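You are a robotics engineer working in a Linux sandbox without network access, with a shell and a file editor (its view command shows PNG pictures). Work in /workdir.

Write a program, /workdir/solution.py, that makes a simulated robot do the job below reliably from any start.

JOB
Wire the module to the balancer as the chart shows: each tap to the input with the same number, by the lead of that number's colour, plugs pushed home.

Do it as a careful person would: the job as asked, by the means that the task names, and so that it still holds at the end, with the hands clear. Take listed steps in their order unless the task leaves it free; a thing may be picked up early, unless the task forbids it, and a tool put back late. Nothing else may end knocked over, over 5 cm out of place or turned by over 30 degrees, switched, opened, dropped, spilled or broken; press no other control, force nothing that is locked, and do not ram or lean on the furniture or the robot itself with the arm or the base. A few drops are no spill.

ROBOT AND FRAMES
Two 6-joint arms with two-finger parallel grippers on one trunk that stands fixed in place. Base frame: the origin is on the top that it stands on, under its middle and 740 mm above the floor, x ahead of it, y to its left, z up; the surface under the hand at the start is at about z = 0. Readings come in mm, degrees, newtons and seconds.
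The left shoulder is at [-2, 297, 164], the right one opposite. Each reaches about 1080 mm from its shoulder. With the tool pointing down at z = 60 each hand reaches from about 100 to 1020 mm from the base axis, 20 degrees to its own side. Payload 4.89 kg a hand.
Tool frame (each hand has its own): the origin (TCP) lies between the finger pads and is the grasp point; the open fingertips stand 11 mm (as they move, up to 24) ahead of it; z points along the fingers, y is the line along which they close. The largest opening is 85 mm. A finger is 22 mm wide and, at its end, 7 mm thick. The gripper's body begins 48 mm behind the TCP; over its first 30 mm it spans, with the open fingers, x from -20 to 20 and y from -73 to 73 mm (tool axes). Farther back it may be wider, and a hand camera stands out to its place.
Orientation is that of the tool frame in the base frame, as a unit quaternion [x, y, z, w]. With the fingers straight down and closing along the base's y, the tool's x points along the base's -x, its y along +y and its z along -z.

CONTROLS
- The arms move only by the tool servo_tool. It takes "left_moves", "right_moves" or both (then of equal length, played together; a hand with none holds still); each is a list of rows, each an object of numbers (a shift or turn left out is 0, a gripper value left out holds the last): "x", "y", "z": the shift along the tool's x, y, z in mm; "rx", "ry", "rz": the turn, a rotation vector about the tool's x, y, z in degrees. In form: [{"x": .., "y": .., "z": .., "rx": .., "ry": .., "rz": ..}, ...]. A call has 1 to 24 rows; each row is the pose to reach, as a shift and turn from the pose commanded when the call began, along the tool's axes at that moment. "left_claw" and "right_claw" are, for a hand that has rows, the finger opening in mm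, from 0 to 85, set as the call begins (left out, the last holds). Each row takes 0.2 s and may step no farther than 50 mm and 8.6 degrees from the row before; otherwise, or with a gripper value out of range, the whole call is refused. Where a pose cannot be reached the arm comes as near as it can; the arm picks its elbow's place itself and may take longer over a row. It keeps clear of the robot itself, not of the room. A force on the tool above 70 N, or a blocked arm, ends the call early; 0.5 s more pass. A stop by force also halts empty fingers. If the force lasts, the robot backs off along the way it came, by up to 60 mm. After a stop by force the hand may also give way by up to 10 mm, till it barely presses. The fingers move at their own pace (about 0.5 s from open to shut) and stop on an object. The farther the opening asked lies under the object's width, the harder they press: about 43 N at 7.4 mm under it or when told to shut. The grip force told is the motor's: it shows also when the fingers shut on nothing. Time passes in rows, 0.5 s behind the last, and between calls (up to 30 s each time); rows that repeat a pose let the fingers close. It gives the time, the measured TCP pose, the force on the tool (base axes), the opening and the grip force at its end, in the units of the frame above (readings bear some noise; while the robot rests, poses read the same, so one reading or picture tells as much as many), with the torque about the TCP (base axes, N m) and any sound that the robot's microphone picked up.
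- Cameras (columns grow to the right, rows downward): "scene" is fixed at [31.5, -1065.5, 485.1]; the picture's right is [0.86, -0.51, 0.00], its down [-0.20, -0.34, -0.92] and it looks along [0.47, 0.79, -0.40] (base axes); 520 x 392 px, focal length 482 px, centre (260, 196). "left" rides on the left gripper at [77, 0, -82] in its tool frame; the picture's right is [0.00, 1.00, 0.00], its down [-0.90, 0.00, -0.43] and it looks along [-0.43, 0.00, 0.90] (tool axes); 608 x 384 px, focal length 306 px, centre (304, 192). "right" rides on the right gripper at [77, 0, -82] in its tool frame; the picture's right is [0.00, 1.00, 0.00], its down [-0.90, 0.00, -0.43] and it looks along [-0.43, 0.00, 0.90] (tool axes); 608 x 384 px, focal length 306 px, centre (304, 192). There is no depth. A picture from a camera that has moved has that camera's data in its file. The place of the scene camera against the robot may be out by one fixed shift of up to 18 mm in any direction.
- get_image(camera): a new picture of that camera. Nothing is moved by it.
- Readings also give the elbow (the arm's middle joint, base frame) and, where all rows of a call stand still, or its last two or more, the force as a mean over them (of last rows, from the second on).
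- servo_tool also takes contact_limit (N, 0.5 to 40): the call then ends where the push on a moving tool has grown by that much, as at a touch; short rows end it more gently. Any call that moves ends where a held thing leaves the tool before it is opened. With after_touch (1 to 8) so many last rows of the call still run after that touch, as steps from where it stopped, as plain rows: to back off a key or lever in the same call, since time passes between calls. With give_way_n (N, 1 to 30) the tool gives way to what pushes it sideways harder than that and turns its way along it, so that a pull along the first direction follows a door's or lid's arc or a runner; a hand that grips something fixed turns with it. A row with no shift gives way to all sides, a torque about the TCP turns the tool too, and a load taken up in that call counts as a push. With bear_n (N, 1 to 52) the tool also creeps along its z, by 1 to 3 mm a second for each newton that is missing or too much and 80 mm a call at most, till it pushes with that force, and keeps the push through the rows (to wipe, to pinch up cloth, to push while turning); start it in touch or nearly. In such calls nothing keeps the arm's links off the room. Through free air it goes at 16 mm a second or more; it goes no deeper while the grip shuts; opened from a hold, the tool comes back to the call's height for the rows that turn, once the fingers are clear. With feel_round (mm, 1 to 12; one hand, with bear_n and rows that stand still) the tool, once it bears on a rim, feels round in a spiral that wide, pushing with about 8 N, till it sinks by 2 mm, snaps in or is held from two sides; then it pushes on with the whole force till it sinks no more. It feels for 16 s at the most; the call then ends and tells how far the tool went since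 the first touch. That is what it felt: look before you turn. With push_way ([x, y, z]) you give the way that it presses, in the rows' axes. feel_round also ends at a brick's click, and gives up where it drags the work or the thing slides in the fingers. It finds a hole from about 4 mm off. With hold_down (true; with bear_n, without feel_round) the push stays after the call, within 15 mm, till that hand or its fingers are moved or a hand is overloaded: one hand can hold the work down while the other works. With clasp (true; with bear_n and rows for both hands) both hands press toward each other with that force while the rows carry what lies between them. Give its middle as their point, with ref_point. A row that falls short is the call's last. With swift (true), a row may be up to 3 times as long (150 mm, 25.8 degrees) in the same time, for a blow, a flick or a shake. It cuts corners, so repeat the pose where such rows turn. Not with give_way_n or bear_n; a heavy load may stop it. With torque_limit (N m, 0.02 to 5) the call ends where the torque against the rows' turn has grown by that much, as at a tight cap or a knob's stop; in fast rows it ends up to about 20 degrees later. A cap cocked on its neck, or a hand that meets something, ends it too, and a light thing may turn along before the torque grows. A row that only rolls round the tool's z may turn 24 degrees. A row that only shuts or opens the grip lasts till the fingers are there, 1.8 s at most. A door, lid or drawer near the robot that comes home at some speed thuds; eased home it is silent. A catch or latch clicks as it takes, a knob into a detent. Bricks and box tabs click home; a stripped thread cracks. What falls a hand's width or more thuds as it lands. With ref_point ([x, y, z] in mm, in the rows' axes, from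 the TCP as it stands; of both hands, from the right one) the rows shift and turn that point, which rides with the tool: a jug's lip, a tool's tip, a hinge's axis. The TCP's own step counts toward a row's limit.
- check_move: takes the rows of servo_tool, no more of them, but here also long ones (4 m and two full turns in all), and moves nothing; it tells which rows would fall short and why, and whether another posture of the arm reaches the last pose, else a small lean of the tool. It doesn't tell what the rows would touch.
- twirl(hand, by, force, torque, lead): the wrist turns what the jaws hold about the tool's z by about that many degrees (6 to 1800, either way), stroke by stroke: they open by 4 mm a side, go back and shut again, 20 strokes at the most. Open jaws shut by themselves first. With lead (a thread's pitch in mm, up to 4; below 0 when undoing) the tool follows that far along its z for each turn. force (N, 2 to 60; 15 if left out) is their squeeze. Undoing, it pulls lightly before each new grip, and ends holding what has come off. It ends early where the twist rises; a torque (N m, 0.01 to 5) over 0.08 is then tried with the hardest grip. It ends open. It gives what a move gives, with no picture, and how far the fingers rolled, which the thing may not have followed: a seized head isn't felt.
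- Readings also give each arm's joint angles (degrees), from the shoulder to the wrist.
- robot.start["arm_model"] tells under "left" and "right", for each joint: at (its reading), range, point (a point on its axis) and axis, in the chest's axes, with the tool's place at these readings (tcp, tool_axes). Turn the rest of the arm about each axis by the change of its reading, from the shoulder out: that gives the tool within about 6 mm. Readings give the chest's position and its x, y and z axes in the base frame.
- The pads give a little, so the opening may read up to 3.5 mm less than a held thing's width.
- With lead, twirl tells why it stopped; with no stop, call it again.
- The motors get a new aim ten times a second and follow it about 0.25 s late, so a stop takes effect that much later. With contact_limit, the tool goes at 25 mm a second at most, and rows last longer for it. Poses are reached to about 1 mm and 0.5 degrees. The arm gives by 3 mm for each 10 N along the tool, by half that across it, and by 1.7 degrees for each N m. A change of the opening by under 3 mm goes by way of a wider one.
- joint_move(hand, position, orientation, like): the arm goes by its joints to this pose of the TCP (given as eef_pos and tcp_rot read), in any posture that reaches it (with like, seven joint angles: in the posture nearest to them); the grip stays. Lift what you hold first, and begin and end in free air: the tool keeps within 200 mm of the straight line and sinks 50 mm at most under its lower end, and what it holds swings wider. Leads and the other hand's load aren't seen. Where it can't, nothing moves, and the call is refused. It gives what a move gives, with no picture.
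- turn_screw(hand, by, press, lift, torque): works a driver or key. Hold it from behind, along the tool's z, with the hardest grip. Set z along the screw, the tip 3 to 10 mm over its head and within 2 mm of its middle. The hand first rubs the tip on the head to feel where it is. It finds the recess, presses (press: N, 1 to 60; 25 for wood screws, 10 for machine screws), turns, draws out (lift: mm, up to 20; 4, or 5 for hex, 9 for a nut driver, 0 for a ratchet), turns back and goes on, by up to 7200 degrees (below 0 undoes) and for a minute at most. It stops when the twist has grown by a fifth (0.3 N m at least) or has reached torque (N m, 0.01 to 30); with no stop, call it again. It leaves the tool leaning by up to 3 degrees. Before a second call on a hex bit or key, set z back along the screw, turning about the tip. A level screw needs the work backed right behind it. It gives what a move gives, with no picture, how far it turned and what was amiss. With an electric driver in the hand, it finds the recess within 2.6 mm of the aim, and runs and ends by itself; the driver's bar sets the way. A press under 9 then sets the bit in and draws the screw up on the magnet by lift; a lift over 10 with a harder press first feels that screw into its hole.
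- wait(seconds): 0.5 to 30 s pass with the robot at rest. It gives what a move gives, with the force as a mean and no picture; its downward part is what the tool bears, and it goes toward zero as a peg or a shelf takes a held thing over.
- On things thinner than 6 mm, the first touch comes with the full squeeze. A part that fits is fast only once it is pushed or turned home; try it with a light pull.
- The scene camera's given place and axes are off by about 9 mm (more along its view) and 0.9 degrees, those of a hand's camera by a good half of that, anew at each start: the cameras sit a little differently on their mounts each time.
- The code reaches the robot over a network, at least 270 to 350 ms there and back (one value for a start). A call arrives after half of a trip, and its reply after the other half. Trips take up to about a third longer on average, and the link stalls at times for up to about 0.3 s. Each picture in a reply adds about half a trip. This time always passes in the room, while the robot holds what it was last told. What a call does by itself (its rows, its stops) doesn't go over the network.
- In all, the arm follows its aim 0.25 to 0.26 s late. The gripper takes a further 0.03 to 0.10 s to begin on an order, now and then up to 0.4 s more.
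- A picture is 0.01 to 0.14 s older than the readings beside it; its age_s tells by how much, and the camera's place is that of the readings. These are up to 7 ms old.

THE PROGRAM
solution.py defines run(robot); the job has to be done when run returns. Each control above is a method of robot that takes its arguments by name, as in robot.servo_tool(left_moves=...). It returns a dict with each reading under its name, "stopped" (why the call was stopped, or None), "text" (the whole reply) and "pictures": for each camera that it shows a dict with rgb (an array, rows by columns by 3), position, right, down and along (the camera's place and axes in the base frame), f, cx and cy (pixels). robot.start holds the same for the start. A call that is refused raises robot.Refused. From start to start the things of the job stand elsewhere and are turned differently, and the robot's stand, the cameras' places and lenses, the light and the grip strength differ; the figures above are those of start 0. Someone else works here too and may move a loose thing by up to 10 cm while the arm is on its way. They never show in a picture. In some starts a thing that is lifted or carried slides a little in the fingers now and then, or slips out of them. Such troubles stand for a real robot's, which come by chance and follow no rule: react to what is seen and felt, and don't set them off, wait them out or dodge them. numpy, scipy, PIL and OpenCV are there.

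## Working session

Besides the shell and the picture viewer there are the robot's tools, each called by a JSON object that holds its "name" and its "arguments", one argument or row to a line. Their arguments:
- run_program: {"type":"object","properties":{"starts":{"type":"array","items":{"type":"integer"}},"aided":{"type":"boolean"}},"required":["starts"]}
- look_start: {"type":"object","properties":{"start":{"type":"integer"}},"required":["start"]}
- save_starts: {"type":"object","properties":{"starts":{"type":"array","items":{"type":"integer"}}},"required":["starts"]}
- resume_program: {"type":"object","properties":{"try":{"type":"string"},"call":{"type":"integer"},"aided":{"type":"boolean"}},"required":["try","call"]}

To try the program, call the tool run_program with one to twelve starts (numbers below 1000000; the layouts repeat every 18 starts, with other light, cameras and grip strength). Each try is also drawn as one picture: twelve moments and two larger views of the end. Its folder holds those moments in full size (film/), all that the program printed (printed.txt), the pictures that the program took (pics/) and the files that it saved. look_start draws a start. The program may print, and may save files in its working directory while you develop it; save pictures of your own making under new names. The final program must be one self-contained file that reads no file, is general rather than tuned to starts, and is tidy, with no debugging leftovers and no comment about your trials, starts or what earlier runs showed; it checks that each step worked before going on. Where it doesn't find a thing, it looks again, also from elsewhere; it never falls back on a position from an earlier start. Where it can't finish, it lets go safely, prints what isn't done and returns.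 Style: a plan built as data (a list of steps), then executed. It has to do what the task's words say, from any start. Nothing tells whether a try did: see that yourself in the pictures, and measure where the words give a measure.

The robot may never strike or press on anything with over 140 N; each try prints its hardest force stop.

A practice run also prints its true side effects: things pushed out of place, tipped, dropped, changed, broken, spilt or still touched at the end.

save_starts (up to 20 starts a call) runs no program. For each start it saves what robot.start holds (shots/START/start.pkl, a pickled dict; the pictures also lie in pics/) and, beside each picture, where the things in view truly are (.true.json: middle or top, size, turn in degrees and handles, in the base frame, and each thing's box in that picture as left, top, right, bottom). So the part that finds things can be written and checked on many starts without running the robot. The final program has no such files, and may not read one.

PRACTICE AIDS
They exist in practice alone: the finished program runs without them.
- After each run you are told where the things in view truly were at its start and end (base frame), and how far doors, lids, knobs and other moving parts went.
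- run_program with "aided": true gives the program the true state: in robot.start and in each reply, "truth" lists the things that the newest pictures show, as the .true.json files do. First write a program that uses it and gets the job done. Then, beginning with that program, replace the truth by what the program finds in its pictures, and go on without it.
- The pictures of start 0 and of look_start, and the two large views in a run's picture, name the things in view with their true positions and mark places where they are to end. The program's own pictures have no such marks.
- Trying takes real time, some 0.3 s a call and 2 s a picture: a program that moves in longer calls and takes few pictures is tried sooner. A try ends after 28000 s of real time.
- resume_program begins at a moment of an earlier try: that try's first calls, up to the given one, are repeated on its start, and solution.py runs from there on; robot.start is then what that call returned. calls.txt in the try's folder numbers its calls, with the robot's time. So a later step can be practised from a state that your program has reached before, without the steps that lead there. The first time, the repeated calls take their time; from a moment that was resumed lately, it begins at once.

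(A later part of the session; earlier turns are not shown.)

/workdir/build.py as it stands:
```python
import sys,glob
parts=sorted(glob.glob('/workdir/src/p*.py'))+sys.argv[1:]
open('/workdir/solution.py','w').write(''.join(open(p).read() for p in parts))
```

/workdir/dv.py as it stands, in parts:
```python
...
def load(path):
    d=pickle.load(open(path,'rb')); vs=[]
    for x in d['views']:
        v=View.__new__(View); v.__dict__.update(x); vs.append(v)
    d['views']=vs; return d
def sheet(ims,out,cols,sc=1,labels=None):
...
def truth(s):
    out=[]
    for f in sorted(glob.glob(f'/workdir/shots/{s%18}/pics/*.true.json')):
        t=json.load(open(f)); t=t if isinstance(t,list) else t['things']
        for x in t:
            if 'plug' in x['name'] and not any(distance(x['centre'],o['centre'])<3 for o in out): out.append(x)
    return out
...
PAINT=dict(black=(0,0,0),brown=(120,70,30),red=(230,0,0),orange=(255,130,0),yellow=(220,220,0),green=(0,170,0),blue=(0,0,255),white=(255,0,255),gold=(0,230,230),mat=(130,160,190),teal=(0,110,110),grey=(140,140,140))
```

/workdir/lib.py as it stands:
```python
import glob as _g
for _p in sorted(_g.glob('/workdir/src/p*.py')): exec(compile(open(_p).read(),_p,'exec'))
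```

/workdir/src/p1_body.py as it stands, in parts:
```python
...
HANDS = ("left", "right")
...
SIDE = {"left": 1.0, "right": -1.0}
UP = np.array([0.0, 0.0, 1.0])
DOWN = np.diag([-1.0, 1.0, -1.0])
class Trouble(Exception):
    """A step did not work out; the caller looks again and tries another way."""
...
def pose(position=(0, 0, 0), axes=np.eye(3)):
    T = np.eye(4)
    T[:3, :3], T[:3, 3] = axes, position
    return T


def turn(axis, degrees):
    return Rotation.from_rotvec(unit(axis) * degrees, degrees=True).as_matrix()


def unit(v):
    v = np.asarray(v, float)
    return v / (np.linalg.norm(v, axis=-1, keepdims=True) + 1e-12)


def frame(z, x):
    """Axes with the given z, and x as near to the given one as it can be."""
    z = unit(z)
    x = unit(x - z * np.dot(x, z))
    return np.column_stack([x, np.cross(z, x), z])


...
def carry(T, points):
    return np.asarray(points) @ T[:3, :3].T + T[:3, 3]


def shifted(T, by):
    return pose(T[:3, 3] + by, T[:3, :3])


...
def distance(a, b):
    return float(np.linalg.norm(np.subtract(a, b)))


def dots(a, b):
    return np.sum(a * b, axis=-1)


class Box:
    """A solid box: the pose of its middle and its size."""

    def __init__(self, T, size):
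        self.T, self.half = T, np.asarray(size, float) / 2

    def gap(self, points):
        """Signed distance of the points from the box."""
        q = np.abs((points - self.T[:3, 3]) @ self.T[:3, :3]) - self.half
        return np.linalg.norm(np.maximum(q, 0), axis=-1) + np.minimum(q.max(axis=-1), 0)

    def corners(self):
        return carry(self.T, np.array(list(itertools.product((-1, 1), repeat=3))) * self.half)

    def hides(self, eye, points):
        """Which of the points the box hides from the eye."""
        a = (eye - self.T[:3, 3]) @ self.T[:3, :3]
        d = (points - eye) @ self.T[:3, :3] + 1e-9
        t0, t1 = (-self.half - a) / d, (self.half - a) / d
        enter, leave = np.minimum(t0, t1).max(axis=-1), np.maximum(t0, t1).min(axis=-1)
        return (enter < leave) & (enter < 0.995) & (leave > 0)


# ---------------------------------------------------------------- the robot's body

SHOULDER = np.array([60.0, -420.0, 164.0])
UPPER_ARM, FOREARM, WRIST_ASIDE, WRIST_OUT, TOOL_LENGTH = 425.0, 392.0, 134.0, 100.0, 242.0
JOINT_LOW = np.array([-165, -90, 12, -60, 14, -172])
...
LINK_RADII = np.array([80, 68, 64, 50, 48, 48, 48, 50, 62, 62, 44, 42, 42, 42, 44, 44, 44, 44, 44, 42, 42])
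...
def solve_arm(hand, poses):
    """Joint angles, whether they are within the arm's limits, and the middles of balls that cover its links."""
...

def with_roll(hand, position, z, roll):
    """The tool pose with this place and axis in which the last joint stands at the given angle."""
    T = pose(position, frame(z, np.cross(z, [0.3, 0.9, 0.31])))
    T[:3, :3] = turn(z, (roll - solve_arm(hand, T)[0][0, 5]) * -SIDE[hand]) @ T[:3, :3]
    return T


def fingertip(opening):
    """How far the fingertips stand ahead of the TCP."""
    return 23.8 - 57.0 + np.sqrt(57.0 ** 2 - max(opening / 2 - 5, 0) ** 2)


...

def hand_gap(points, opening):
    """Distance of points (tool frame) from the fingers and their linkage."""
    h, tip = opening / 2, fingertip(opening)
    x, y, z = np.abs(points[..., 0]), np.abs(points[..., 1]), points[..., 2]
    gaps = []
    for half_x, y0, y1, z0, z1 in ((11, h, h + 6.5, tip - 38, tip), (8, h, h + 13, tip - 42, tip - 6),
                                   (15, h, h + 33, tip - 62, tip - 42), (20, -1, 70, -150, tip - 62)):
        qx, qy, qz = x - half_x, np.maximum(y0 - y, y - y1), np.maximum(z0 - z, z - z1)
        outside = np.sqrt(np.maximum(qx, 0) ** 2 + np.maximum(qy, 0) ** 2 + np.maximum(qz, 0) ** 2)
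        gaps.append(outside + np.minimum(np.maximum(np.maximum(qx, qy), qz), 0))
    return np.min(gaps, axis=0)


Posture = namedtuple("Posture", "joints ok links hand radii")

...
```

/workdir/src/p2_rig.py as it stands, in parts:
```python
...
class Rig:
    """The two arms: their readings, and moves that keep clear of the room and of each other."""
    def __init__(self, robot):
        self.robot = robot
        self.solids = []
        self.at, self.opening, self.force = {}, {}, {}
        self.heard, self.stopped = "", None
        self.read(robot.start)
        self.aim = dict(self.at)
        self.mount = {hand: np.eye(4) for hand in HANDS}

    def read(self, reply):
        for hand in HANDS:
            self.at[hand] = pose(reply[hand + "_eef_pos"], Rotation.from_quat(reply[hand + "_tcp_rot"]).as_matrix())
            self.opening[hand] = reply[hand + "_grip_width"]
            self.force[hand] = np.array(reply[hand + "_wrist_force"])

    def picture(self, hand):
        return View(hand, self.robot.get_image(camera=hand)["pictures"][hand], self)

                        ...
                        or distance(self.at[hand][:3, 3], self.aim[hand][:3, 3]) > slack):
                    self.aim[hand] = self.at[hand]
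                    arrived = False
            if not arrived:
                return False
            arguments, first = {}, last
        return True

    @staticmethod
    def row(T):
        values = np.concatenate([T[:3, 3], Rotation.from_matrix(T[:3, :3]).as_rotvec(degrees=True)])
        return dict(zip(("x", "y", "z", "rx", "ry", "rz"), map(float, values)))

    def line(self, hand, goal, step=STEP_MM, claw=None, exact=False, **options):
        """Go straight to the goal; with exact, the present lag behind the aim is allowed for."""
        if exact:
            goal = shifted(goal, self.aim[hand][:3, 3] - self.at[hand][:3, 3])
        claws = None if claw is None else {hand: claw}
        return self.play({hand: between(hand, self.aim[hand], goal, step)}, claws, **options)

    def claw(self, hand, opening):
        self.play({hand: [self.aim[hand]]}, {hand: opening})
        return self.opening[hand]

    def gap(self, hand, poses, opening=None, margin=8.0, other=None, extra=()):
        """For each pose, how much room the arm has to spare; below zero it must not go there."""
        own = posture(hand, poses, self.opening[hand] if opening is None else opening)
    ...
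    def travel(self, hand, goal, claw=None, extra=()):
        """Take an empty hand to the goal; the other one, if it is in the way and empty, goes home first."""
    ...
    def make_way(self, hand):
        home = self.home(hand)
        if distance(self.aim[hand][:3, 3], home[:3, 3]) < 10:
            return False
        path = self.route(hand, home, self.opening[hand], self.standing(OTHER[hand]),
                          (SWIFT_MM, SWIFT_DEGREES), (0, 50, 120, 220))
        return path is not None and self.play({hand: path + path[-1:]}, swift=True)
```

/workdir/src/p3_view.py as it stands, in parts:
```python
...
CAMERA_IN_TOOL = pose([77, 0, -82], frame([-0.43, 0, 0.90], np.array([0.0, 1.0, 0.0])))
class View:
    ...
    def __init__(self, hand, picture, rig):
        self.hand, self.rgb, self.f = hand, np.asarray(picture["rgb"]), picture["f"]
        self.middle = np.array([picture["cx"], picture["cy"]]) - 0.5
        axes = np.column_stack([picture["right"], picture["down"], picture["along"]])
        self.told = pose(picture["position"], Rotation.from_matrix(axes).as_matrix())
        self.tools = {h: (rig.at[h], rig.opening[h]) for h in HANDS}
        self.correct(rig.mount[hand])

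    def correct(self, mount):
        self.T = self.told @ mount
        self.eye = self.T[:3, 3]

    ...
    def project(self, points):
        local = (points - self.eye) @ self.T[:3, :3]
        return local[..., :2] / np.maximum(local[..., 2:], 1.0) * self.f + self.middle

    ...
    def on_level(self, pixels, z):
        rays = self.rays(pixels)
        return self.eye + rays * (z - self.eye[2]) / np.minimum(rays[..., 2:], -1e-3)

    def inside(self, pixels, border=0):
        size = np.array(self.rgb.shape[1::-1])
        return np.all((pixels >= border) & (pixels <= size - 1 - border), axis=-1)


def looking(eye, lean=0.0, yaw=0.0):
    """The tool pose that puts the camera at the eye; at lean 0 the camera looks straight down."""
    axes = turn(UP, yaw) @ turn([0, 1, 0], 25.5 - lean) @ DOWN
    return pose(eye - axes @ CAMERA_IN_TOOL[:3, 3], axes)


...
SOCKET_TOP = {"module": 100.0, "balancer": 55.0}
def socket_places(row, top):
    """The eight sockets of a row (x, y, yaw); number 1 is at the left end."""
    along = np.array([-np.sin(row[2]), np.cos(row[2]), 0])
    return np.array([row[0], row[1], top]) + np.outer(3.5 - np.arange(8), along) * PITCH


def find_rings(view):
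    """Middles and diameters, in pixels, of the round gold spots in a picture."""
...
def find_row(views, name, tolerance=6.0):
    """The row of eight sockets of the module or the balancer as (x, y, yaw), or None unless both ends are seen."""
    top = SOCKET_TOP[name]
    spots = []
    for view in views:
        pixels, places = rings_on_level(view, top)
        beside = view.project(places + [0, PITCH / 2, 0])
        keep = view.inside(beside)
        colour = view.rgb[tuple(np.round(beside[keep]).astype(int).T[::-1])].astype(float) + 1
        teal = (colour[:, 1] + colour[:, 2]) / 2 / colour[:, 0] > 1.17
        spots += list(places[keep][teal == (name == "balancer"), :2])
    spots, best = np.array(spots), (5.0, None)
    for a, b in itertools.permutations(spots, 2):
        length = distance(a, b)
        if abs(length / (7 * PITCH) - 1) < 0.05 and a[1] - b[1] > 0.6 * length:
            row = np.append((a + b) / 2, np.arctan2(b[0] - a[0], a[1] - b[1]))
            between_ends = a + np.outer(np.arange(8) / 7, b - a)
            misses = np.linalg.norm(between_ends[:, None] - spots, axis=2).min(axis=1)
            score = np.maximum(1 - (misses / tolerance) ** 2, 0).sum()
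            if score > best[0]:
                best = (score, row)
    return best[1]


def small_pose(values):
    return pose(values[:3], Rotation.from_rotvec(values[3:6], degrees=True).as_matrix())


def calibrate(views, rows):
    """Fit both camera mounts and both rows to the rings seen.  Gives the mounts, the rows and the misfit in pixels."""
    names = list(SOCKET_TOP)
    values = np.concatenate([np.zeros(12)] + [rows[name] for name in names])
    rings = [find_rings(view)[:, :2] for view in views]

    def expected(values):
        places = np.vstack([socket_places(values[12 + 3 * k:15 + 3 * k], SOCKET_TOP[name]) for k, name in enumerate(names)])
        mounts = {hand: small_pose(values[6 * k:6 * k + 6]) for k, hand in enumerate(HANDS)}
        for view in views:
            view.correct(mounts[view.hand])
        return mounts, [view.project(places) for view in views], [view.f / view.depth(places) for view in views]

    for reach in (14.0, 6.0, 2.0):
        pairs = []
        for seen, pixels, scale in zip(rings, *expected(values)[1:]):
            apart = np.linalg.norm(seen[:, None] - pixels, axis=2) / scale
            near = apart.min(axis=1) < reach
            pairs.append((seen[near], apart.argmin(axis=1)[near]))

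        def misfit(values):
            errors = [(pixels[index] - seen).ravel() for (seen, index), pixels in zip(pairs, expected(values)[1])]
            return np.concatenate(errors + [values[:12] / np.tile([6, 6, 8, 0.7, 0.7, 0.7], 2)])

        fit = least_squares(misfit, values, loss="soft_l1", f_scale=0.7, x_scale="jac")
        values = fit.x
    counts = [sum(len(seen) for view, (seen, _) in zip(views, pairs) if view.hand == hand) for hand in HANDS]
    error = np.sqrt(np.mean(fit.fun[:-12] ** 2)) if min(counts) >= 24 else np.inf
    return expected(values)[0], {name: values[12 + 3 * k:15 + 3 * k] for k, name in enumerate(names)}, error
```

View /workdir/v/a.png

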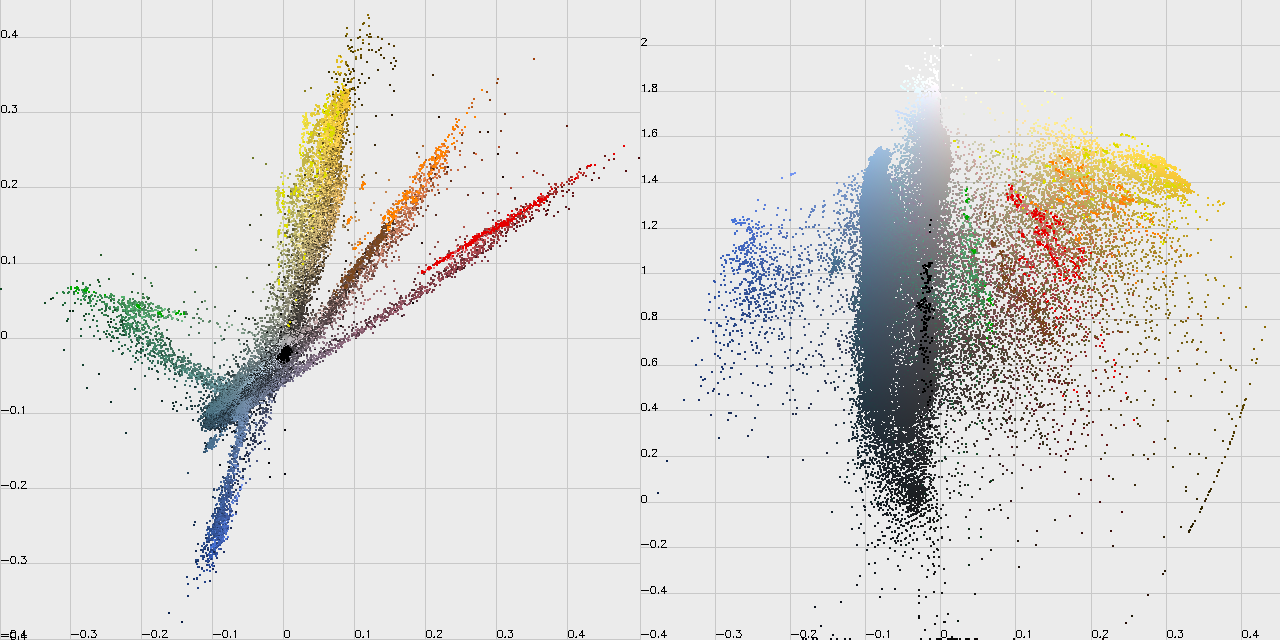

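```bash
cd /workdir && python3 - <<'E'
import re
p=open('src/p1_body.py').read()
a=p.index('class Box:'); b=p.index('# ---------------------------------------------------------------- the robot\'s body')
p=p[:a]+'''class Box:
    """A solid box: the pose of its middle, its size, and the paints that parts of it could be taken for."""

    def __init__(self, T, size, paints=()):
        self.T, self.half, self.paints = T, np.asarray(size, float) / 2, paints

    def gap(self, points):
        """Signed distance of the points from the box."""
        return box_gap(np.abs((points - self.T[:3, 3]) @ self.T[:3, :3]) - self.half)

    def corners(self):
        return carry(self.T, np.array(list(itertools.product((-1, 1), repeat=3))) * self.half)

    def hit(self, eye, rays, swell=0.0):
        """How many ray lengths from the eye each ray meets the box (infinite if never), and on which face."""
        start, rays = (eye - self.T[:3, 3]) @ self.T[:3, :3], rays @ self.T[:3, :3] + 1e-9
        middle, spread = -start / rays, (self.half + swell) / np.abs(rays)
        enter, leave = (middle - spread).max(axis=-1), (middle + spread).min(axis=-1)
        return np.where((enter < leave) & (enter > 0), enter, np.inf), (middle - spread).argmax(axis=-1)


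def box_gap(beyond):
    """Signed distance from a box, given how far a point is beyond its faces along each axis."""
    return np.linalg.norm(np.maximum(beyond, 0), axis=-1) + np.minimum(beyond.max(axis=-1), 0)


'''+p[b:]
a=p.index('def with_roll'); b=p.index('def fingertip'); p=p[:a]+p[b:]
a=p.index('def hand_gap'); b=p.index('Posture =')
p=p[:a]+'''def finger_blocks(opening):
    """Middles and sizes of the blocks that make up the finger on the tool's +y side."""
    h, tip = opening / 2, fingertip(opening)
    spans = np.array([[[-11, h, tip - 38], [11, h + 6.5, tip]], [[-8, h, tip - 42], [8, h + 13, tip - 6]],
                      [[-15, h, tip - 62], [15, h + 33, tip - 42]], [[-20, -20, -150], [20, 70, tip - 62]]])
    return zip(spans.mean(axis=1), spans[:, 1] - spans[:, 0])


def hand_gap(points, opening):
    """Distance of points (tool frame) from the fingers and their linkage."""
    folded = np.concatenate([np.abs(points[..., :2]), points[..., 2:]], axis=-1)
    return np.min([box_gap(np.abs(folded - middle) - size / 2) for middle, size in finger_blocks(opening)], axis=0)


'''+p[b:]
open('src/p1_body.py','w').write(p)

p=open('src/p2_rig.py').read()
p=p.replace('''        self.heard, self.stopped = "", None
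        self.read(robot.start)
        self.aim = dict(self.at)
        self.mount = {hand: np.eye(4) for hand in HANDS}
''','''        self.heard, self.stopped = "", None
        self.mount = {hand: (np.eye(4), np.zeros(3)) for hand in HANDS}
        self.read(robot.start)
        self.aim = dict(self.at)
''').replace('''            self.at[hand] = pose(reply[hand + "_eef_pos"], Rotation.from_quat(reply[hand + "_tcp_rot"]).as_matrix())
''','''            axes = Rotation.from_quat(reply[hand + "_tcp_rot"]).as_matrix()
            self.at[hand] = pose(reply[hand + "_eef_pos"] + self.mount[hand][1], axes)
''').replace('''    def picture(self''','''    def adopt(self, mounts):
        """Take over each camera's place on its hand and each arm's shift against the bench."""
        for hand in HANDS:
            change = mounts[hand][1] - self.mount[hand][1]
            self.at[hand], self.aim[hand] = shifted(self.at[hand], change), shifted(self.aim[hand], change)
        self.mount = mounts

    def picture(self''')
open('src/p2_rig.py','w').write(p)

p=open('src/p3_view.py').read()
p=p.replace('''        self.correct(rig.mount[hand])

    def correct(self, mount):
        self.T = self.told @ mount
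''','''        self.correct(*rig.mount[hand])

    def correct(self, mount, shift):
        self.T = shifted(self.told @ mount, shift)
''')
a=p.index('def calibrate')
p=p[:a]+'''def calibrate(views, rows):
    """Fit the camera mounts, the arms' shifts and both rows to the rings seen.  Gives them and the misfit in pixels."""
    values = np.concatenate([np.zeros(15)] + [rows[name] for name in SOCKET_TOP])
    doubt = np.array([6, 6, 8, 0.7, 0.7, 0.7] * 2 + [2, 2, 2]) * 4
    rings = [find_rings(view)[:, :2] for view in views]

    def unpack(values):
        mounts = {hand: (small_pose(values[6 * k:]), values[12:15] * SIDE[hand]) for k, hand in enumerate(HANDS)}
        return mounts, dict(zip(SOCKET_TOP, values[15:].reshape(2, 3)))

    def expected(values):
        mounts, rows = unpack(values)
        places = np.vstack([socket_places(row, SOCKET_TOP[name]) for name, row in rows.items()])
        for view in views:
            view.correct(*mounts[view.hand])
        return [view.project(places) for view in views], [view.f / view.depth(places) for view in views]

    for reach in (14.0, 6.0, 2.0):
        pairs = []
        for seen, pixels, scale in zip(rings, *expected(values)):
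            apart = np.linalg.norm(seen[:, None] - pixels, axis=2) / scale
            near = apart.min(axis=1) < reach
            pairs.append((seen[near], apart.argmin(axis=1)[near]))

        def misfit(values):
            errors = [(pixels[index] - seen).ravel() for (seen, index), pixels in zip(pairs, expected(values)[0])]
            return np.concatenate(errors + [values[:15] / doubt])

        fit = least_squares(misfit, values, loss="soft_l1", f_scale=0.4, x_scale="jac", ftol=1e-4)
        values = fit.x
    expected(values)
    counts = [sum(len(seen) for view, (seen, _) in zip(views, pairs) if view.hand == hand) for hand in HANDS]
    return (*unpack(values), np.sqrt(np.mean(fit.fun[:-15] ** 2)) if min(counts) >= 24 else np.inf)
'''
open('src/p3_view.py','w').write(p)
E
cat > src/p4_paint.py <<'E'


# ---------------------------------------------------------------- colours

MAT_PAINT = np.array([0.80, 1.0, 1.155])
PAINTS = {"black": (0.32, 0.32, 0.34), "brown": (0.80, 0.50, 0.34), "red": (1.36, 0.28, 0.28),
          "orange": (1.80, 0.90, 0.36), "yellow": (1.82, 1.54, 0.38), "green": (0.36, 1.00, 0.55),
          "blue": (0.36, 0.62, 1.27), "white": (1.62, 1.62, 1.62), "gold": (1.36, 1.10, 0.48)}
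PAINT_INDEX = {name: k for k, name in enumerate(PAINTS)}
COLOURS = tuple(PAINTS)[:8]
BACKDROP = len(PAINTS)


def paint_table(mat):
    """For a camera that shows the mat in this colour: how likely each paint is to show as each RGB value."""
    random, count = np.random.default_rng(0), 60000
    tables = []
    for paint in PAINTS.values():
        shade, gloss = random.triangular(0.3, 0.9, 1.4, (count, 1)), random.exponential(0.13, (count, 1))
        rgb = (np.multiply(paint, shade) + gloss) * mat / MAT_PAINT * random.normal(1, 0.025, (count, 3))
        cells = np.ravel_multi_index(np.clip(rgb, 0, 255).astype(int).T >> 2, (64,) * 3)
        counts = np.bincount(cells, minlength=64 ** 3).reshape((64,) * 3).astype(np.float32)
        tables.append(ndimage.gaussian_filter(counts, 1.0).ravel() / (count * 64))
    return np.stack(tables, axis=1)


def surface_likelihood(rgb, usual, evenness):
    """How likely a plain surface is to show as these RGB values, in full light or in shadow."""
    length = np.linalg.norm(usual) + 1
    along = rgb @ (usual / length).astype(np.float32)
    spread = 2.5 + 0.014 * along
    off = np.maximum(dots(rgb, rgb) - along ** 2, 0) / spread ** 2
    light = along / length
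    share = 0.7 * np.exp(-0.5 * ((light - 1) / evenness) ** 2) / (2.5 * evenness) + 0.5 * ((light > 0.4) & (light < 1))
    return (1 + off / 8) ** -5 / (2 * np.pi * spread ** 2) * share / length


def robot_solids(view):
    """Boxes for the parts of the robot that the camera may see."""
    solids = []
    for hand, (T, opening) in view.tools.items():
        blocks = list(finger_blocks(opening))[:3 if hand == view.hand else 4]
        blocks += [(middle * [1, -1, 1], size) for middle, size in blocks]
        solids += [Box(T @ pose(middle), size, ("black",)) for middle, size in blocks]
        links = zip(solve_arm(hand, T)[2][0], LINK_RADII)
        solids += [Box(pose(middle), [1.7 * radius] * 3, COLOURS) for middle, radius in links
                   if distance(middle, view.eye) > 2.5 * radius]
        if hand != view.hand:
            solids.append(Box(T @ pose([25, 0, -105]), [160, 60, 50], ("black", "white")))
    return solids


def render(view, solids):
    """At half size: each pixel's depth, and the face seen there as 3 * solid + axis, or -1 for the mat."""
    rows, columns = np.array(view.rgb.shape[:2]) // 2
    pixels = np.dstack(np.meshgrid(np.arange(columns), np.arange(rows))) * 2 + 0.5
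    rays = view.rays(pixels)
    rays /= (rays @ view.T[:3, 2])[..., None]
    depth, faces = np.full((rows, columns), np.inf, np.float32), np.full((rows, columns), -1, np.int16)
    for k, solid in enumerate(solids):
        corners = solid.corners()
        if view.depth(corners).max() > 1:
            low, high = (np.clip(f(view.project(corners), axis=0) / 2 + pad, 0, [columns, rows]).astype(int)
                         for f, pad in ((np.min, -4), (np.max, 5)))
            window = np.s_[low[1]:high[1], low[0]:high[0]]
            reach, axis = solid.hit(view.eye, rays[window], 0.7)
            nearer = reach < depth[window]
            depth[window][nearer], faces[window][nearer] = reach[nearer], 3 * k + axis[nearer]
    return depth, faces


def interpret(view, solids, table):
    """Give the view its depth of known things and, for each pixel, the shares of the paints and of the backdrop."""
    solids = list(solids) + robot_solids(view)
    depth, faces = (cv2.resize(image, view.rgb.shape[1::-1], interpolation=cv2.INTER_NEAREST)
                    for image in render(view, solids))
    rgb = cv2.GaussianBlur(view.rgb, (0, 0), 0.6)
    cells = (rgb >> 2).astype(np.int32)
    paints = table[(cells[..., 0] * 64 + cells[..., 1]) * 64 + cells[..., 2]]
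    rgb = rgb.astype(np.float32)
    mat = np.median(rgb[faces < 0][::7], axis=0) if np.any(faces < 0) else MAT_PAINT * 128
    backdrop = surface_likelihood(rgb, mat, 0.22)
    for face in np.unique(faces[faces >= 0]):
        seen = faces == face
        alike = [PAINT_INDEX[name] for name in solids[face // 3].paints]
        backdrop[seen] = (0.3 * backdrop[seen] + 0.8 * paints[seen][:, alike].sum(axis=1)
                          + surface_likelihood(rgb[seen], np.median(rgb[seen], axis=0), 0.06))
    shares = np.dstack([paints, backdrop])
    view.shares = (255 * shares / (shares.sum(axis=2, keepdims=True) + 2e-8)).astype(np.uint8)
    view.known_depth, view.faces = depth, faces


def evidence(view, paint):
    """For each pixel, from 1 if it shows this paint to -1 if it shows the backdrop; other leads may hide it."""
    own, backdrop = (view.shares[..., k] / np.float32(255) for k in (PAINT_INDEX[paint], BACKDROP))
    return own - backdrop - 0.3 * (1 - own - backdrop)
E
cat > t1.py <<'E'
from dv import *
import time,sys
np.set_printoptions(precision=2,suppress=True,linewidth=200)
def solids_of(rows):
    b,m=rows['balancer'],rows['module']
    B=pose([b[0],b[1],0],turn(UP,np.degrees(b[2]))); M=pose([m[0],m[1],0],turn(UP,np.degrees(m[2])))
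    S=[Box(M@pose([14,0,50]),[104,258,100],('black','yellow','blue','white','gold')),Box(B@pose([-5,0,27.5]),[80,278,55],('white','gold'))]
    S+=[Box(B@pose([x,y,12]),[42,168,24]) for x in (-15,205) for y in (-280,280)]
    S+=[Box(B@pose([2,y,2]),[22,22,4],('white','black')) for y in (-153,153)]
    return S
def show(v):
    pal=np.array([PAINT[k] for k in PAINTS]+[(200,200,200)],float)
    return np.clip(v.shares/255.@pal+(1-v.shares.sum(2,keepdims=True)/255.)*np.array([255,255,255]),0,255).astype(np.uint8)
if __name__=='__main__':
  ims=[]
  for s,k in ((0,11),(7,11),(5,5)):
    d=load(f'runs/009_start{s}/data.pkl'); V=d['views']
    t=time.process_time(); mounts,rows,err=calibrate(V,d['rows']); print(err,rows,mounts['left'][1],time.process_time()-t)
    v=V[k]; t=time.process_time()
    mat=np.median(np.vstack([u.rgb[:240].reshape(-1,3) for u in V if u.hand==v.hand]),0); tab=paint_table(mat); t1=time.process_time()
    S=solids_of(rows); interpret(v,S,tab); print(t1-t,time.process_time()-t1)
    im=v.rgb.copy(); e=(v.faces!=np.roll(v.faces,1,0))|(v.faces!=np.roll(v.faces,1,1)); im[e]=(255,0,255)
    ims+=[im,show(v)]
  sheet(ims[0::2]+ims[1::2],'v/a.png',3)
E
python3 t1.py
```

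```text
0.18139535290934633 {'module': array([ 449.11, -157.02,   -0.06]), 'balancer': array([ 275.74, -198.74,    0.  ])} [ 0.51 -0.47  0.22] 0.7177231019999999
0.29526982399999957 0.3305053840000003
0.13202522131677 {'module': array([463.94,  -0.14,   0.  ]), 'balancer': array([273.93,  -0.16,   0.  ])} [ 0.41  0.83 -0.19] 0.552094893
0.26372754799999987 0.2593882060000001
0.17043954538057884 {'module': array([420.62,  29.9 ,  -0.01]), 'balancer': array([224.91,  50.04,   0.  ])} [-0.3   0.67 -0.77] 0.6213696589999995
0.28771372700000075 0.2517676479999995
```

View /workdir/v/a.png

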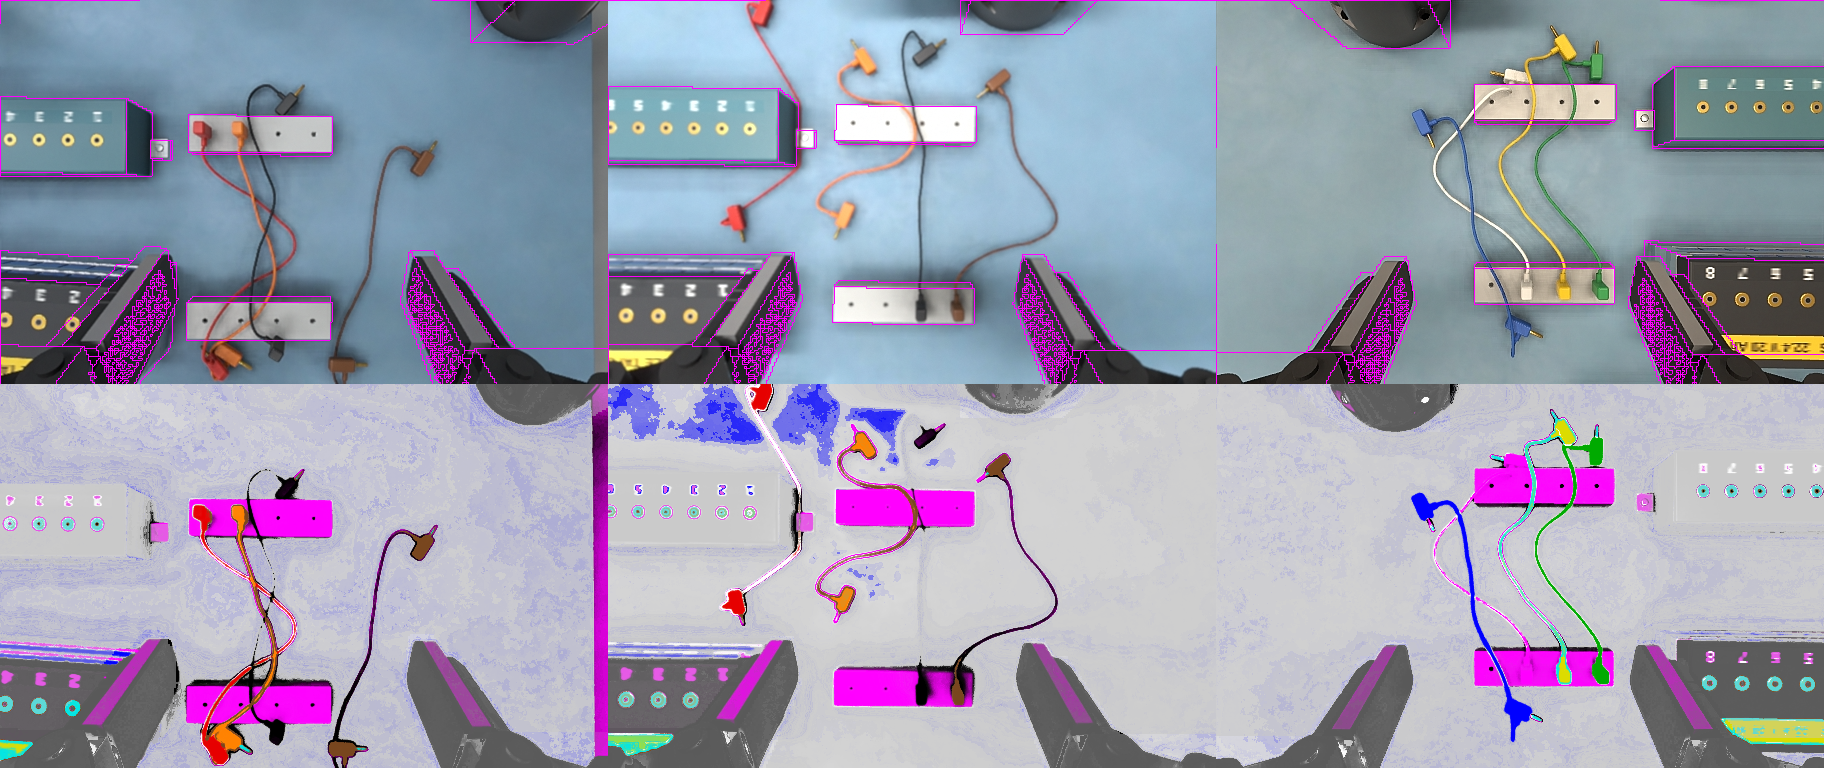

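```bash
cd /workdir && python3 - <<'E'
p=open('src/p4_paint.py').read()
p=p.replace('''        rgb = (np.multiply(paint, shade) + gloss) * mat / MAT_PAINT * random.normal(1, 0.025, (count, 3))
''','''        cover = np.minimum(random.uniform(0.45, 1.9, (count, 1)), 1)
        blend = cover * (np.multiply(paint, shade) + gloss) + (1 - cover) * MAT_PAINT * random.normal(0.95, 0.15, (count, 1))
        rgb = blend * mat / MAT_PAINT * random.normal(1, 0.025, (count, 3))
''').replace("along = rgb @ (usual / length).astype(np.float32)","along = rgb @ unit(usual).astype(np.float32)")
p=p.replace('''    spread = 2.5 + 0.014 * along''','''    spread = 2.2 + 0.009 * along''')
p=p.replace('''    share = 0.7 * np.exp(-0.5 * ((light - 1) / evenness) ** 2) / (2.5 * evenness) + 0.5 * ((light > 0.4) & (light < 1))
''','''    share = np.exp(-0.5 * ((light - 1) / evenness) ** 2) / (2.5 * evenness) + np.clip(light - 0.4, 0, 1) * (light < 1)
''').replace("backdrop = surface_likelihood(rgb, mat, 0.22)","backdrop = surface_likelihood(rgb, mat, 0.17)")
open('src/p4_paint.py','w').write(p)
E
python3 - <<'E'
import re
p=open('/workdir/t1.py').read().replace("sheet(ims[0::2]+ims[1::2],'v/a.png',3)","sheet(ims[1::2],'v/a.png',3)")
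open('/workdir/t1.py','w').write(p)
E
python3 t1.py >/dev/null
```

```text
(no output)
```

View /workdir/v/a.png

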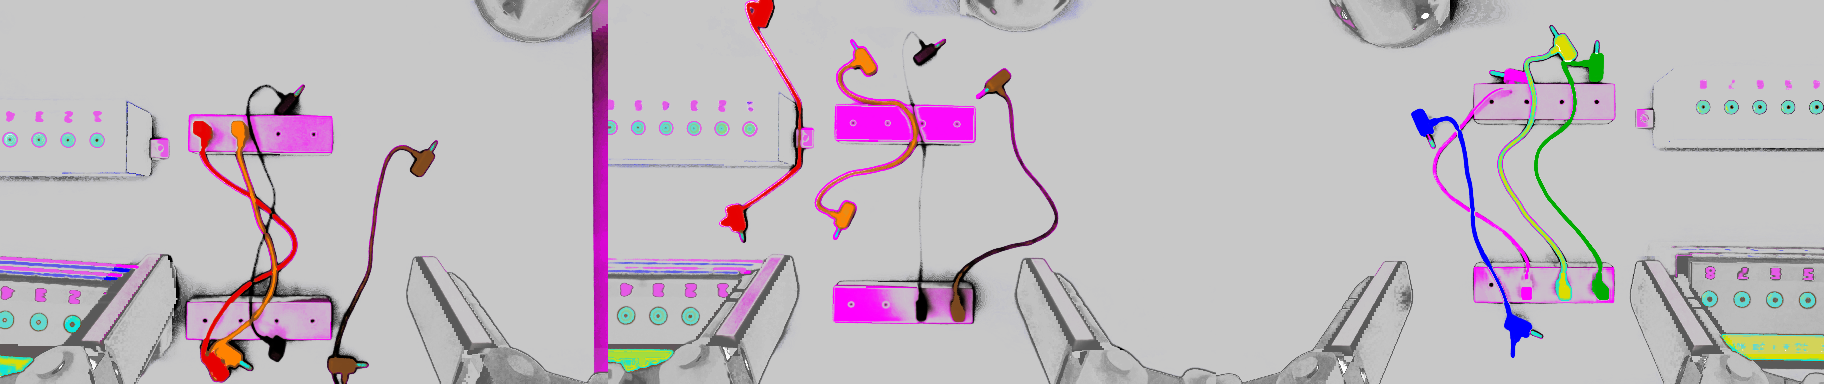

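```bash
cd /workdir && df -h . | tail -1 && python3 - <<'E'
p=open('src/p3_view.py').read()
p=p.replace('''        colour = view.rgb[tuple(np.round(beside[keep]).astype(int).T[::-1])].astype(float) + 1
        teal = (colour[:, 1] + colour[:, 2]) / 2 / colour[:, 0] > 1.17
''','''        colour = (view.sample(view.rgb, beside[keep]) + 1.0) / np.median(view.rgb[::4, ::4], axis=(0, 1))
        teal = colour[:, 0] / colour[:, 1] < 1.12
''').replace('''    def inside(self''','''    @staticmethod
    def sample(image, pixels):
        columns, rows = (np.clip(pixels[..., k] + 0.5, 0, image.shape[1 - k] - 1).astype(np.intp) for k in (0, 1))
        return image[rows, columns]

    def sees(self, points, slack=2.0):
        """Which points are in the picture and not behind anything known."""
        pixels, depth = self.project(points), self.depth(points)
        return self.inside(pixels) & (depth > 20) & (depth < self.sample(self.known_depth, pixels) + slack)

    def inside(self''')
open('src/p3_view.py','w').write(p)
E
cat > src/p5_bench.py <<'E'


# ---------------------------------------------------------------- the bench

CHART_WIDTH, CHART_LEAN = 418.0, 30.0


def on_floor(place):
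    return pose([place[0], place[1], 0], turn(UP, np.degrees(place[2])))


class Bench:
    """What stands on the bench, and the pictures that tell of it."""

    def __init__(self, rig):
        self.rig = rig
        self.rows, self.tables, self.chart = {}, {}, None
        rig.solids = [Box(pose([450, 0, 60]), [500, 1400, 130]), Box(pose([800, 0, 120]), [300, 1000, 260])]

    def look(self, hand, T=None):
        if T is not None:
            self.rig.travel(hand, T)
        view = self.rig.picture(hand)
        if self.tables:
            interpret(view, self.things(), self.tables[hand])
        return view

    def try_looks(self, hand, poses):
        """Pictures from those of the poses that the hand can get to."""
        views = []
        for T in poses:
            try:
                views.append(self.look(hand, T))
            except Trouble:
                continue
        return views

    def sockets(self, name):
        return socket_places(self.rows[name], SOCKET_TOP[name])

    def strips(self):
        base = on_floor(self.rows["balancer"])
        return [Box(base @ pose([x, y, 12]), [42, 168, 24], ("white",)) for x in (-15, 205) for y in (-280, 280)]

    def holes(self):
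        return np.vstack([carry(strip.T, [[0, y, 12] for y in (-63, -21, 21, 63)]) for strip in self.strips()])

    def things(self):
        """Boxes for all that stands on the bench."""
        module, base = on_floor(self.rows["module"]), on_floor(self.rows["balancer"])
        things = [Box(module @ pose([14, 0, 50]), [102, 256, 100], ("black", "yellow", "blue", "white", "gold")),
                  Box(base @ pose([-5, 0, 27.5]), [80, 278, 55], ("white", "gold"))]
        things += self.strips() + [Box(base @ pose([2, y, 2]), [22, 22, 5], ("white", "black")) for y in (-153, 153)]
        things += [Box(base @ pose([590, 0, 30]), [90, 2000, 60], COLOURS),
                   Box(base @ pose([200, 800, 0]), [2000, 80, 2], COLOURS)]
        if self.chart is not None:
            things += [Box(self.board() @ pose([0, 150, -20]), [CHART_WIDTH + 6, 306, 44], COLOURS),
                       Box(self.chart @ pose([110, 0, 5]), [190, CHART_WIDTH + 10, 10], COLOURS)]
        return things

    def board(self):
        """The chart's face: x to the reader's right, y up the board, from the middle of its lower edge."""
        return self.chart @ pose(axes=turn([0, 1, 0], CHART_LEAN) @ frame([-1, 0, 0], np.array([0.0, -1.0, 0.0])))

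    def furnish(self):
        base = on_floor(self.rows["balancer"])
        self.rig.solids = self.things() + [Box(base @ pose([200, 885, 500]), [3000, 200, 1400])]
        if self.chart is None:
            self.rig.solids.append(Box(base @ pose([430, 0, 130]), [280, 600, 260]))

    def side_looks(self, side):
        x, y = self.rows["balancer"][:2]
        return [looking(np.array([x + dx, y + side * 290, 390]), lean) for dx, lean in ((70, 0), (260, 8))]

    def find_boxes(self):
        """Find both rows of sockets and calibrate the cameras on them.  Gives the pictures of each side."""
        rig, views = self.rig, []
        rig.make_way("left")
        for eye in ([420, -20, 590], [380, -160, 520], [380, 120, 520]):
            views += self.try_looks("right", [looking(np.array(eye, float))])
            self.rows = {name: find_row(views, name) for name in SOCKET_TOP}
            if all(row is not None for row in self.rows.values()):
                break
        else:
            raise Trouble("the module and the balancer were not found")
        self.furnish()
        middle = np.append((self.rows["module"][:2] + self.rows["balancer"][:2]) / 2, 0)
        for hand in HANDS[::-1]:
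            side = SIDE[hand]
            poses = [looking(middle + [0, side * 110, 290], 18, -side * 90), looking(middle + [50, 0, 390]),
                     looking(middle + [0, -side * 70, 290], 22, side * 90), looking(middle + [-90, 0, 270], 25)]
            views += self.try_looks(hand, poses + self.side_looks(side))
            rig.make_way(hand)
        mounts, self.rows, misfit = calibrate(views, self.rows)
        if misfit > 0.8:
            raise Trouble("the cameras could not be calibrated")
        rig.adopt(mounts)
        for hand in HANDS:
            mat = np.median(np.vstack([view.rgb[:240:4, ::4].reshape(-1, 3) for view in views if view.hand == hand]), axis=0)
            self.tables[hand] = paint_table(mat)
        self.furnish()
        return views

    def spots(self, views, colour):
        """Places where the pictures show a lump of this colour as thick as a plug, the surest first."""
        maps, lines = [], []
        for view in views:
            scale = view.f / max(view.eye[2] - 20, 100) * -view.T[2, 2]
            blurred = cv2.GaussianBlur(evidence(view, colour), (0, 0), 3.6 * scale)
            peaks = (blurred > 0.1) & (blurred == ndimage.maximum_filter(blurred, int(14 * scale) | 1))
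            pixels = np.argwhere(peaks)[np.argsort(-blurred[peaks])[:12], ::-1].astype(float)
            maps.append(blurred)
            lines += [view.on_level(pixels[:, None], np.arange(7.0, 125, 4)[:, None])]
        points = np.concatenate(lines)
        seen = np.array([view.sees(points, 8) for view in views])
        values = np.array([view.sample(blurred, view.project(points)) for view, blurred in zip(views, maps)])
        scores = (values * seen).sum(axis=0) / (seen.sum(axis=0) + 0.4) - 0.001 * points[..., 2]
        scores[np.min([thing.gap(points) for thing in self.rig.solids], axis=0) < 3] = -1
        found = []
        for k in np.argsort(-scores.max(axis=1)):
            point, score = points[k, scores[k].argmax()], scores[k].max()
            if score > 0.12 and all(distance(point, other) > 26 for other, _ in found):
                found.append((point, score))
        return found

    def close_look(self, hand, point, earlier, reach=175.0):
        """A picture of the point from near by, from a side that the earlier pictures lack."""
        rig = self.rig
        leans = [np.eye(3)] + [turn(axis, by) for axis in ([1, 0, 0], [0, 1, 0]) for by in (-25, 25)]
        sights = [CAMERA_IN_TOOL[:3, :3] @ unit([x, y, 1]) for x in (-0.55, 0, 0.55) for y in (-0.35, 0.02)]
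        axes = np.array([turn(UP, yaw) @ lean @ DOWN for yaw in range(0, 360, 45) for lean in leans])
        ways = np.concatenate([axes @ sight for sight in sights])
        poses = np.tile(np.eye(4), (len(ways), 1, 1))
        poses[:, :3, :3] = np.tile(axes, (len(sights), 1, 1))
        poses[:, :3, 3] = point - reach * ways - poses[:, :3, :3] @ CAMERA_IN_TOOL[:3, 3]
        slant = np.degrees(np.arccos(-ways[:, 2]))
        apart = [np.degrees(np.arccos(np.clip(ways @ unit(point - view.eye), -1, 1))) for view in earlier]
        merit = np.minimum(np.min(apart, axis=0), 52) - np.maximum(slant - 40, 0) if earlier else -np.abs(slant - 22)
        joints = solve_arm(hand, poses)[0]
        merit -= 0.08 * np.abs(joints - solve_arm(hand, rig.aim[hand])[0]).max(axis=1)
        for offset in ([0, 0, 0], [12, 0, 0], [-12, 0, 0], [0, 12, 0], [0, -12, 0]):
            merit -= 9 * np.any([thing.hit(point + offset, -ways)[0] < reach for thing in self.things()], axis=0)
        usable = (rig.gap(hand, poses, 85, 22) > 0) & (poses[:, 2, 3] > point[2] + 55)
        for k in [k for k in np.argsort(-merit) if usable[k]][:4]:
            try:
                rig.travel(hand, poses[k], 85)
                return self.look(hand)
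            except Trouble:
                continue
        raise Trouble(f"the {hand} hand cannot get a look")
E
cat > e2.py <<'E'

def pack(v,tag):
    d={k:x for k,x in v.__dict__.items() if k not in('shares','known_depth','faces','rgb')}; d['png']=cv2.imencode('.png',v.rgb)[1]; d['tag']=tag; return d
def run(robot):
    import pickle,time
    rig=Rig(robot); b=Bench(rig); out=[]
    views=b.find_boxes(); out+=[pack(v,'cal') for v in views]
    x,y=b.rows['balancer'][:2]
    h='left' if y>0 else 'right'
    out+=[pack(v,'chart') for v in b.try_looks(h,[looking(np.array([x+200,y,480]),32),looking(np.array([x+60,y,330]),60)])]
    for h in ('right','left'):
        s=SIDE[h]
        sv=b.try_looks(h,b.side_looks(s)+[looking(np.array([x+20,y+s*200,330]),-5),looking(np.array([x+130,y+s*290,270]),0)]); out+=[pack(v,'side') for v in sv]
        for c in (COLOURS[:4] if s>0 else COLOURS[4:]):
            sp=b.spots(sv,c)
            for k,(p,sc) in enumerate(sp[:2]):
                vs=[]
                try:
                    for _ in range(3): vs.append(b.close_look(h,p,vs))
                except Trouble as t: print(c,k,p.round(),t)
                out+=[pack(v,(c,k,p,sc)) for v in vs]
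    pickle.dump(dict(views=out,rows=b.rows,mounts=rig.mount),open('data.pkl','wb'))
E
python3 - <<'E'
p=open('/workdir/dv.py').read()
p=p.replace("v.__dict__.update(x); vs.append(v)","v.__dict__.update(x); vs.append(v)\n        if 'png' in x: v.rgb=cv2.imdecode(x['png'],1)")
p+='''
def bench_of(d):
    class R: solids=[]
    b=Bench(R()); b.rows=d['rows']; b.chart=d.get('chart'); b.furnish(); V=d['views']
    for h in HANDS:
        b.tables[h]=paint_table(np.median(np.vstack([v.rgb[:240:4,::4].reshape(-1,3) for v in V[:13] if v.hand==h]),axis=0))
    b.see=lambda vs:[(interpret(v,b.things(),b.tables[v.hand]),v)[1] for v in vs]
    return b
def show(v):
    pal=np.array([PAINT[k] for k in PAINTS]+[(200,200,200)],float)
    return np.clip(v.shares/255.@pal+(1-v.shares.sum(2,keepdims=True)/255.)*255,0,255).astype(np.uint8)
np.set_printoptions(precision=2,suppress=True,linewidth=200)
'''
open('/workdir/dv.py','w').write(p)
E
python3 -c "
from dv import *
import time
for s in (0,3,7,10):
  d=load(f'runs/009_start{s}/data.pkl'); V=d['views']; print(find_row(V[:1],'balancer'),find_row(V[:1],'module'))
  _,d['rows'],_=calibrate(V,d['rows']); b=bench_of(d); b.see([V[k] for k in (5,6,11,12)]); t=time.process_time()
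  for c in COLOURS:
    sp=b.spots(V[11:13] if c in COLOURS[:4] else V[5:7],c)
    print(s,c,[(p.round().astype(int).tolist(),round(float(q),2)) for p,q in sp[:4]],'|',[[int(a) for a in t['centre']] for t in truth(s) if c in t['name']])
  print(time.process_time()-t)
"; python3 build.py e2.py
```

```text
/dev/vda        252G  1.7G   80G   3% /
None [ 449.59 -156.4    -0.05]
0 black [([226, 114, 7], 0.6), ([506, 105, 27], 0.57), ([451, 71, 11], 0.56), ([508, 43, 7], 0.53)] | [[503, 103, 31]]
0 brown [([541, 185, 7], 0.77), ([289, 281, 7], 0.64), ([516, 50, 87], 0.31), ([261, 65, 27], 0.23)] | [[539, 188, 9], [284, 283, 7]]
0 red [([538, 32, 15], 0.8), ([258, 14, 27], 0.65), ([518, 14, 7], 0.33), ([509, 28, 55], 0.32)] | [[532, 24, 14], [260, 17, 31]]
0 orange [([530, 47, 11], 0.78), ([257, 56, 27], 0.63), ([504, 49, 51], 0.4), ([427, 98, 7], 0.13)] | [[531, 49, 8], [260, 59, 31]]
0 yellow [([207, -478, 7], 0.68), ([480, -458, 47], 0.63)] | [[480, -459, 31], [204, -484, 8]]
0 green [([398, -355, 7], 0.81), ([507, -444, 7], 0.27), ([469, -390, 23], 0.13)] | [[650, -441, 7]]
0 blue [([599, -624, 7], 0.7), ([290, -585, 7], 0.7), ([358, -582, 7], 0.23), ([563, -642, 11], 0.18)] | []
0 white [([536, -501, 7], 0.81), ([380, -559, 7], 0.38), ([291, -505, 7], 0.27), ([508, -468, 19], 0.25)] | []
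0.26893737900000003
[274.7   -0.17  -0.  ] [457.93  -0.92   0.01]
3 black [([569, 303, 7], 0.71), ([531, 104, 7], 0.62), ([532, 69, 7], 0.56), ([450, 351, 11], 0.52)] | [[564, 306, 7], [260, 301, 31]]
3 brown [([487, 415, 7], 0.77), ([260, 344, 27], 0.54), ([444, 342, 15], 0.16), ([526, 300, 19], 0.13)] | [[485, 419, 8]]
3 red [([489, 163, 7], 0.81), ([339, 80, 7], 0.7), ([496, 180, 47], 0.63), ([516, 168, 7], 0.47)] | [[487, 171, 10], [343, 79, 7]]
3 orange [([544, 290, 7], 0.81), ([255, 257, 27], 0.62), ([504, 318, 7], 0.12)] | [[545, 285, 7], [260, 259, 31]]
3 yellow [([531, -278, 7], 0.78), ([225, -250, 7], 0.49)] | [[531, -272, 7], [223, -257, 14]]
3 green [([537, -185, 7], 0.82), ([253, -154, 7], 0.7), ([251, -187, 7], 0.33), ([505, -211, 7], 0.2)] | [[541, -188, 8]]
3 blue [([529, -429, 7], 0.81), ([227, -400, 7], 0.7)] | []
3 white [([446, -322, 15], 0.77), ([142, -224, 7], 0.7), ([210, -254, 7], 0.13)] | []
0.26252298599999957
None [463.82   0.56   0.01]
7 black [([482, 303, 27], 0.54), ([534, -48, 7], 0.5), ([536, 80, 7], 0.49), ([536, -12, 7], 0.49)] | [[480, 301, 31], [164, 311, 8]]
7 brown [([479, 344, 39], 0.69), ([203, 396, 7], 0.57)] | [[480, 343, 31], [207, 390, 7]]
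7 red [([379, 66, 7], 0.81), ([114, 97, 7], 0.7), ([312, 142, 7], 0.16)] | [[386, 71, 8]]
7 orange [([374, 202, 7], 0.74), ([175, 224, 7], 0.66)] | [[381, 202, 7], [171, 224, 8]]
7 yellow [([255, -257, 27], 0.52), ([482, -258, 39], 0.41)] | [[480, -259, 31], [260, -259, 31]]
7 green [([519, -169, 7], 0.81), ([250, -174, 7], 0.7), ([528, -132, 7], 0.2)] | [[515, -166, 7]]
7 blue [([249, -388, 7], 0.7), ([587, -411, 7], 0.7), ([394, -385, 7], 0.2), ([366, -382, 7], 0.15)] | []
7 white [([521, -319, 7], 0.8), ([380, -384, 11], 0.18), ([326, -328, 7], 0.14)] | []
0.2730079580000009
[275.74 -49.6   -0.  ] [438.39 -53.15  -0.22]
10 black [([796, 260, 7], 0.62), ([204, 267, 7], 0.52), ([483, 252, 27], 0.49), ([811, 378, 7], 0.29)] | [[480, 251, 31], [207, 272, 7]]
10 brown [([482, 294, 35], 0.61), ([173, 330, 7], 0.61)] | [[480, 293, 31], [174, 324, 7]]
10 red [([388, 118, 7], 0.79), ([176, 80, 7], 0.69), ([289, 178, 7], 0.22), ([407, 103, 47], 0.18)] | [[392, 122, 7], [174, 77, 8]]
10 orange [([481, 209, 47], 0.71), ([216, 196, 7], 0.68)] | [[480, 209, 31], [211, 197, 8]]
10 yellow [([214, -279, 7], 0.66), ([480, -309, 47], 0.54)] | [[480, -309, 31], [217, -283, 8]]
10 green [([400, -240, 7], 0.82), ([160, -197, 7], 0.69), ([150, -229, 7], 0.13)] | []
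10 blue [([531, -395, 7], 0.81), ([204, -433, 7], 0.7), ([471, -380, 123], 0.39), ([507, -368, 7], 0.29)] | []
10 white [([196, -368, 7], 0.7), ([228, -358, 7], 0.22), ([438, -354, 31], 0.21), ([291, -393, 7], 0.21)] | []
0.26847898699999995
```

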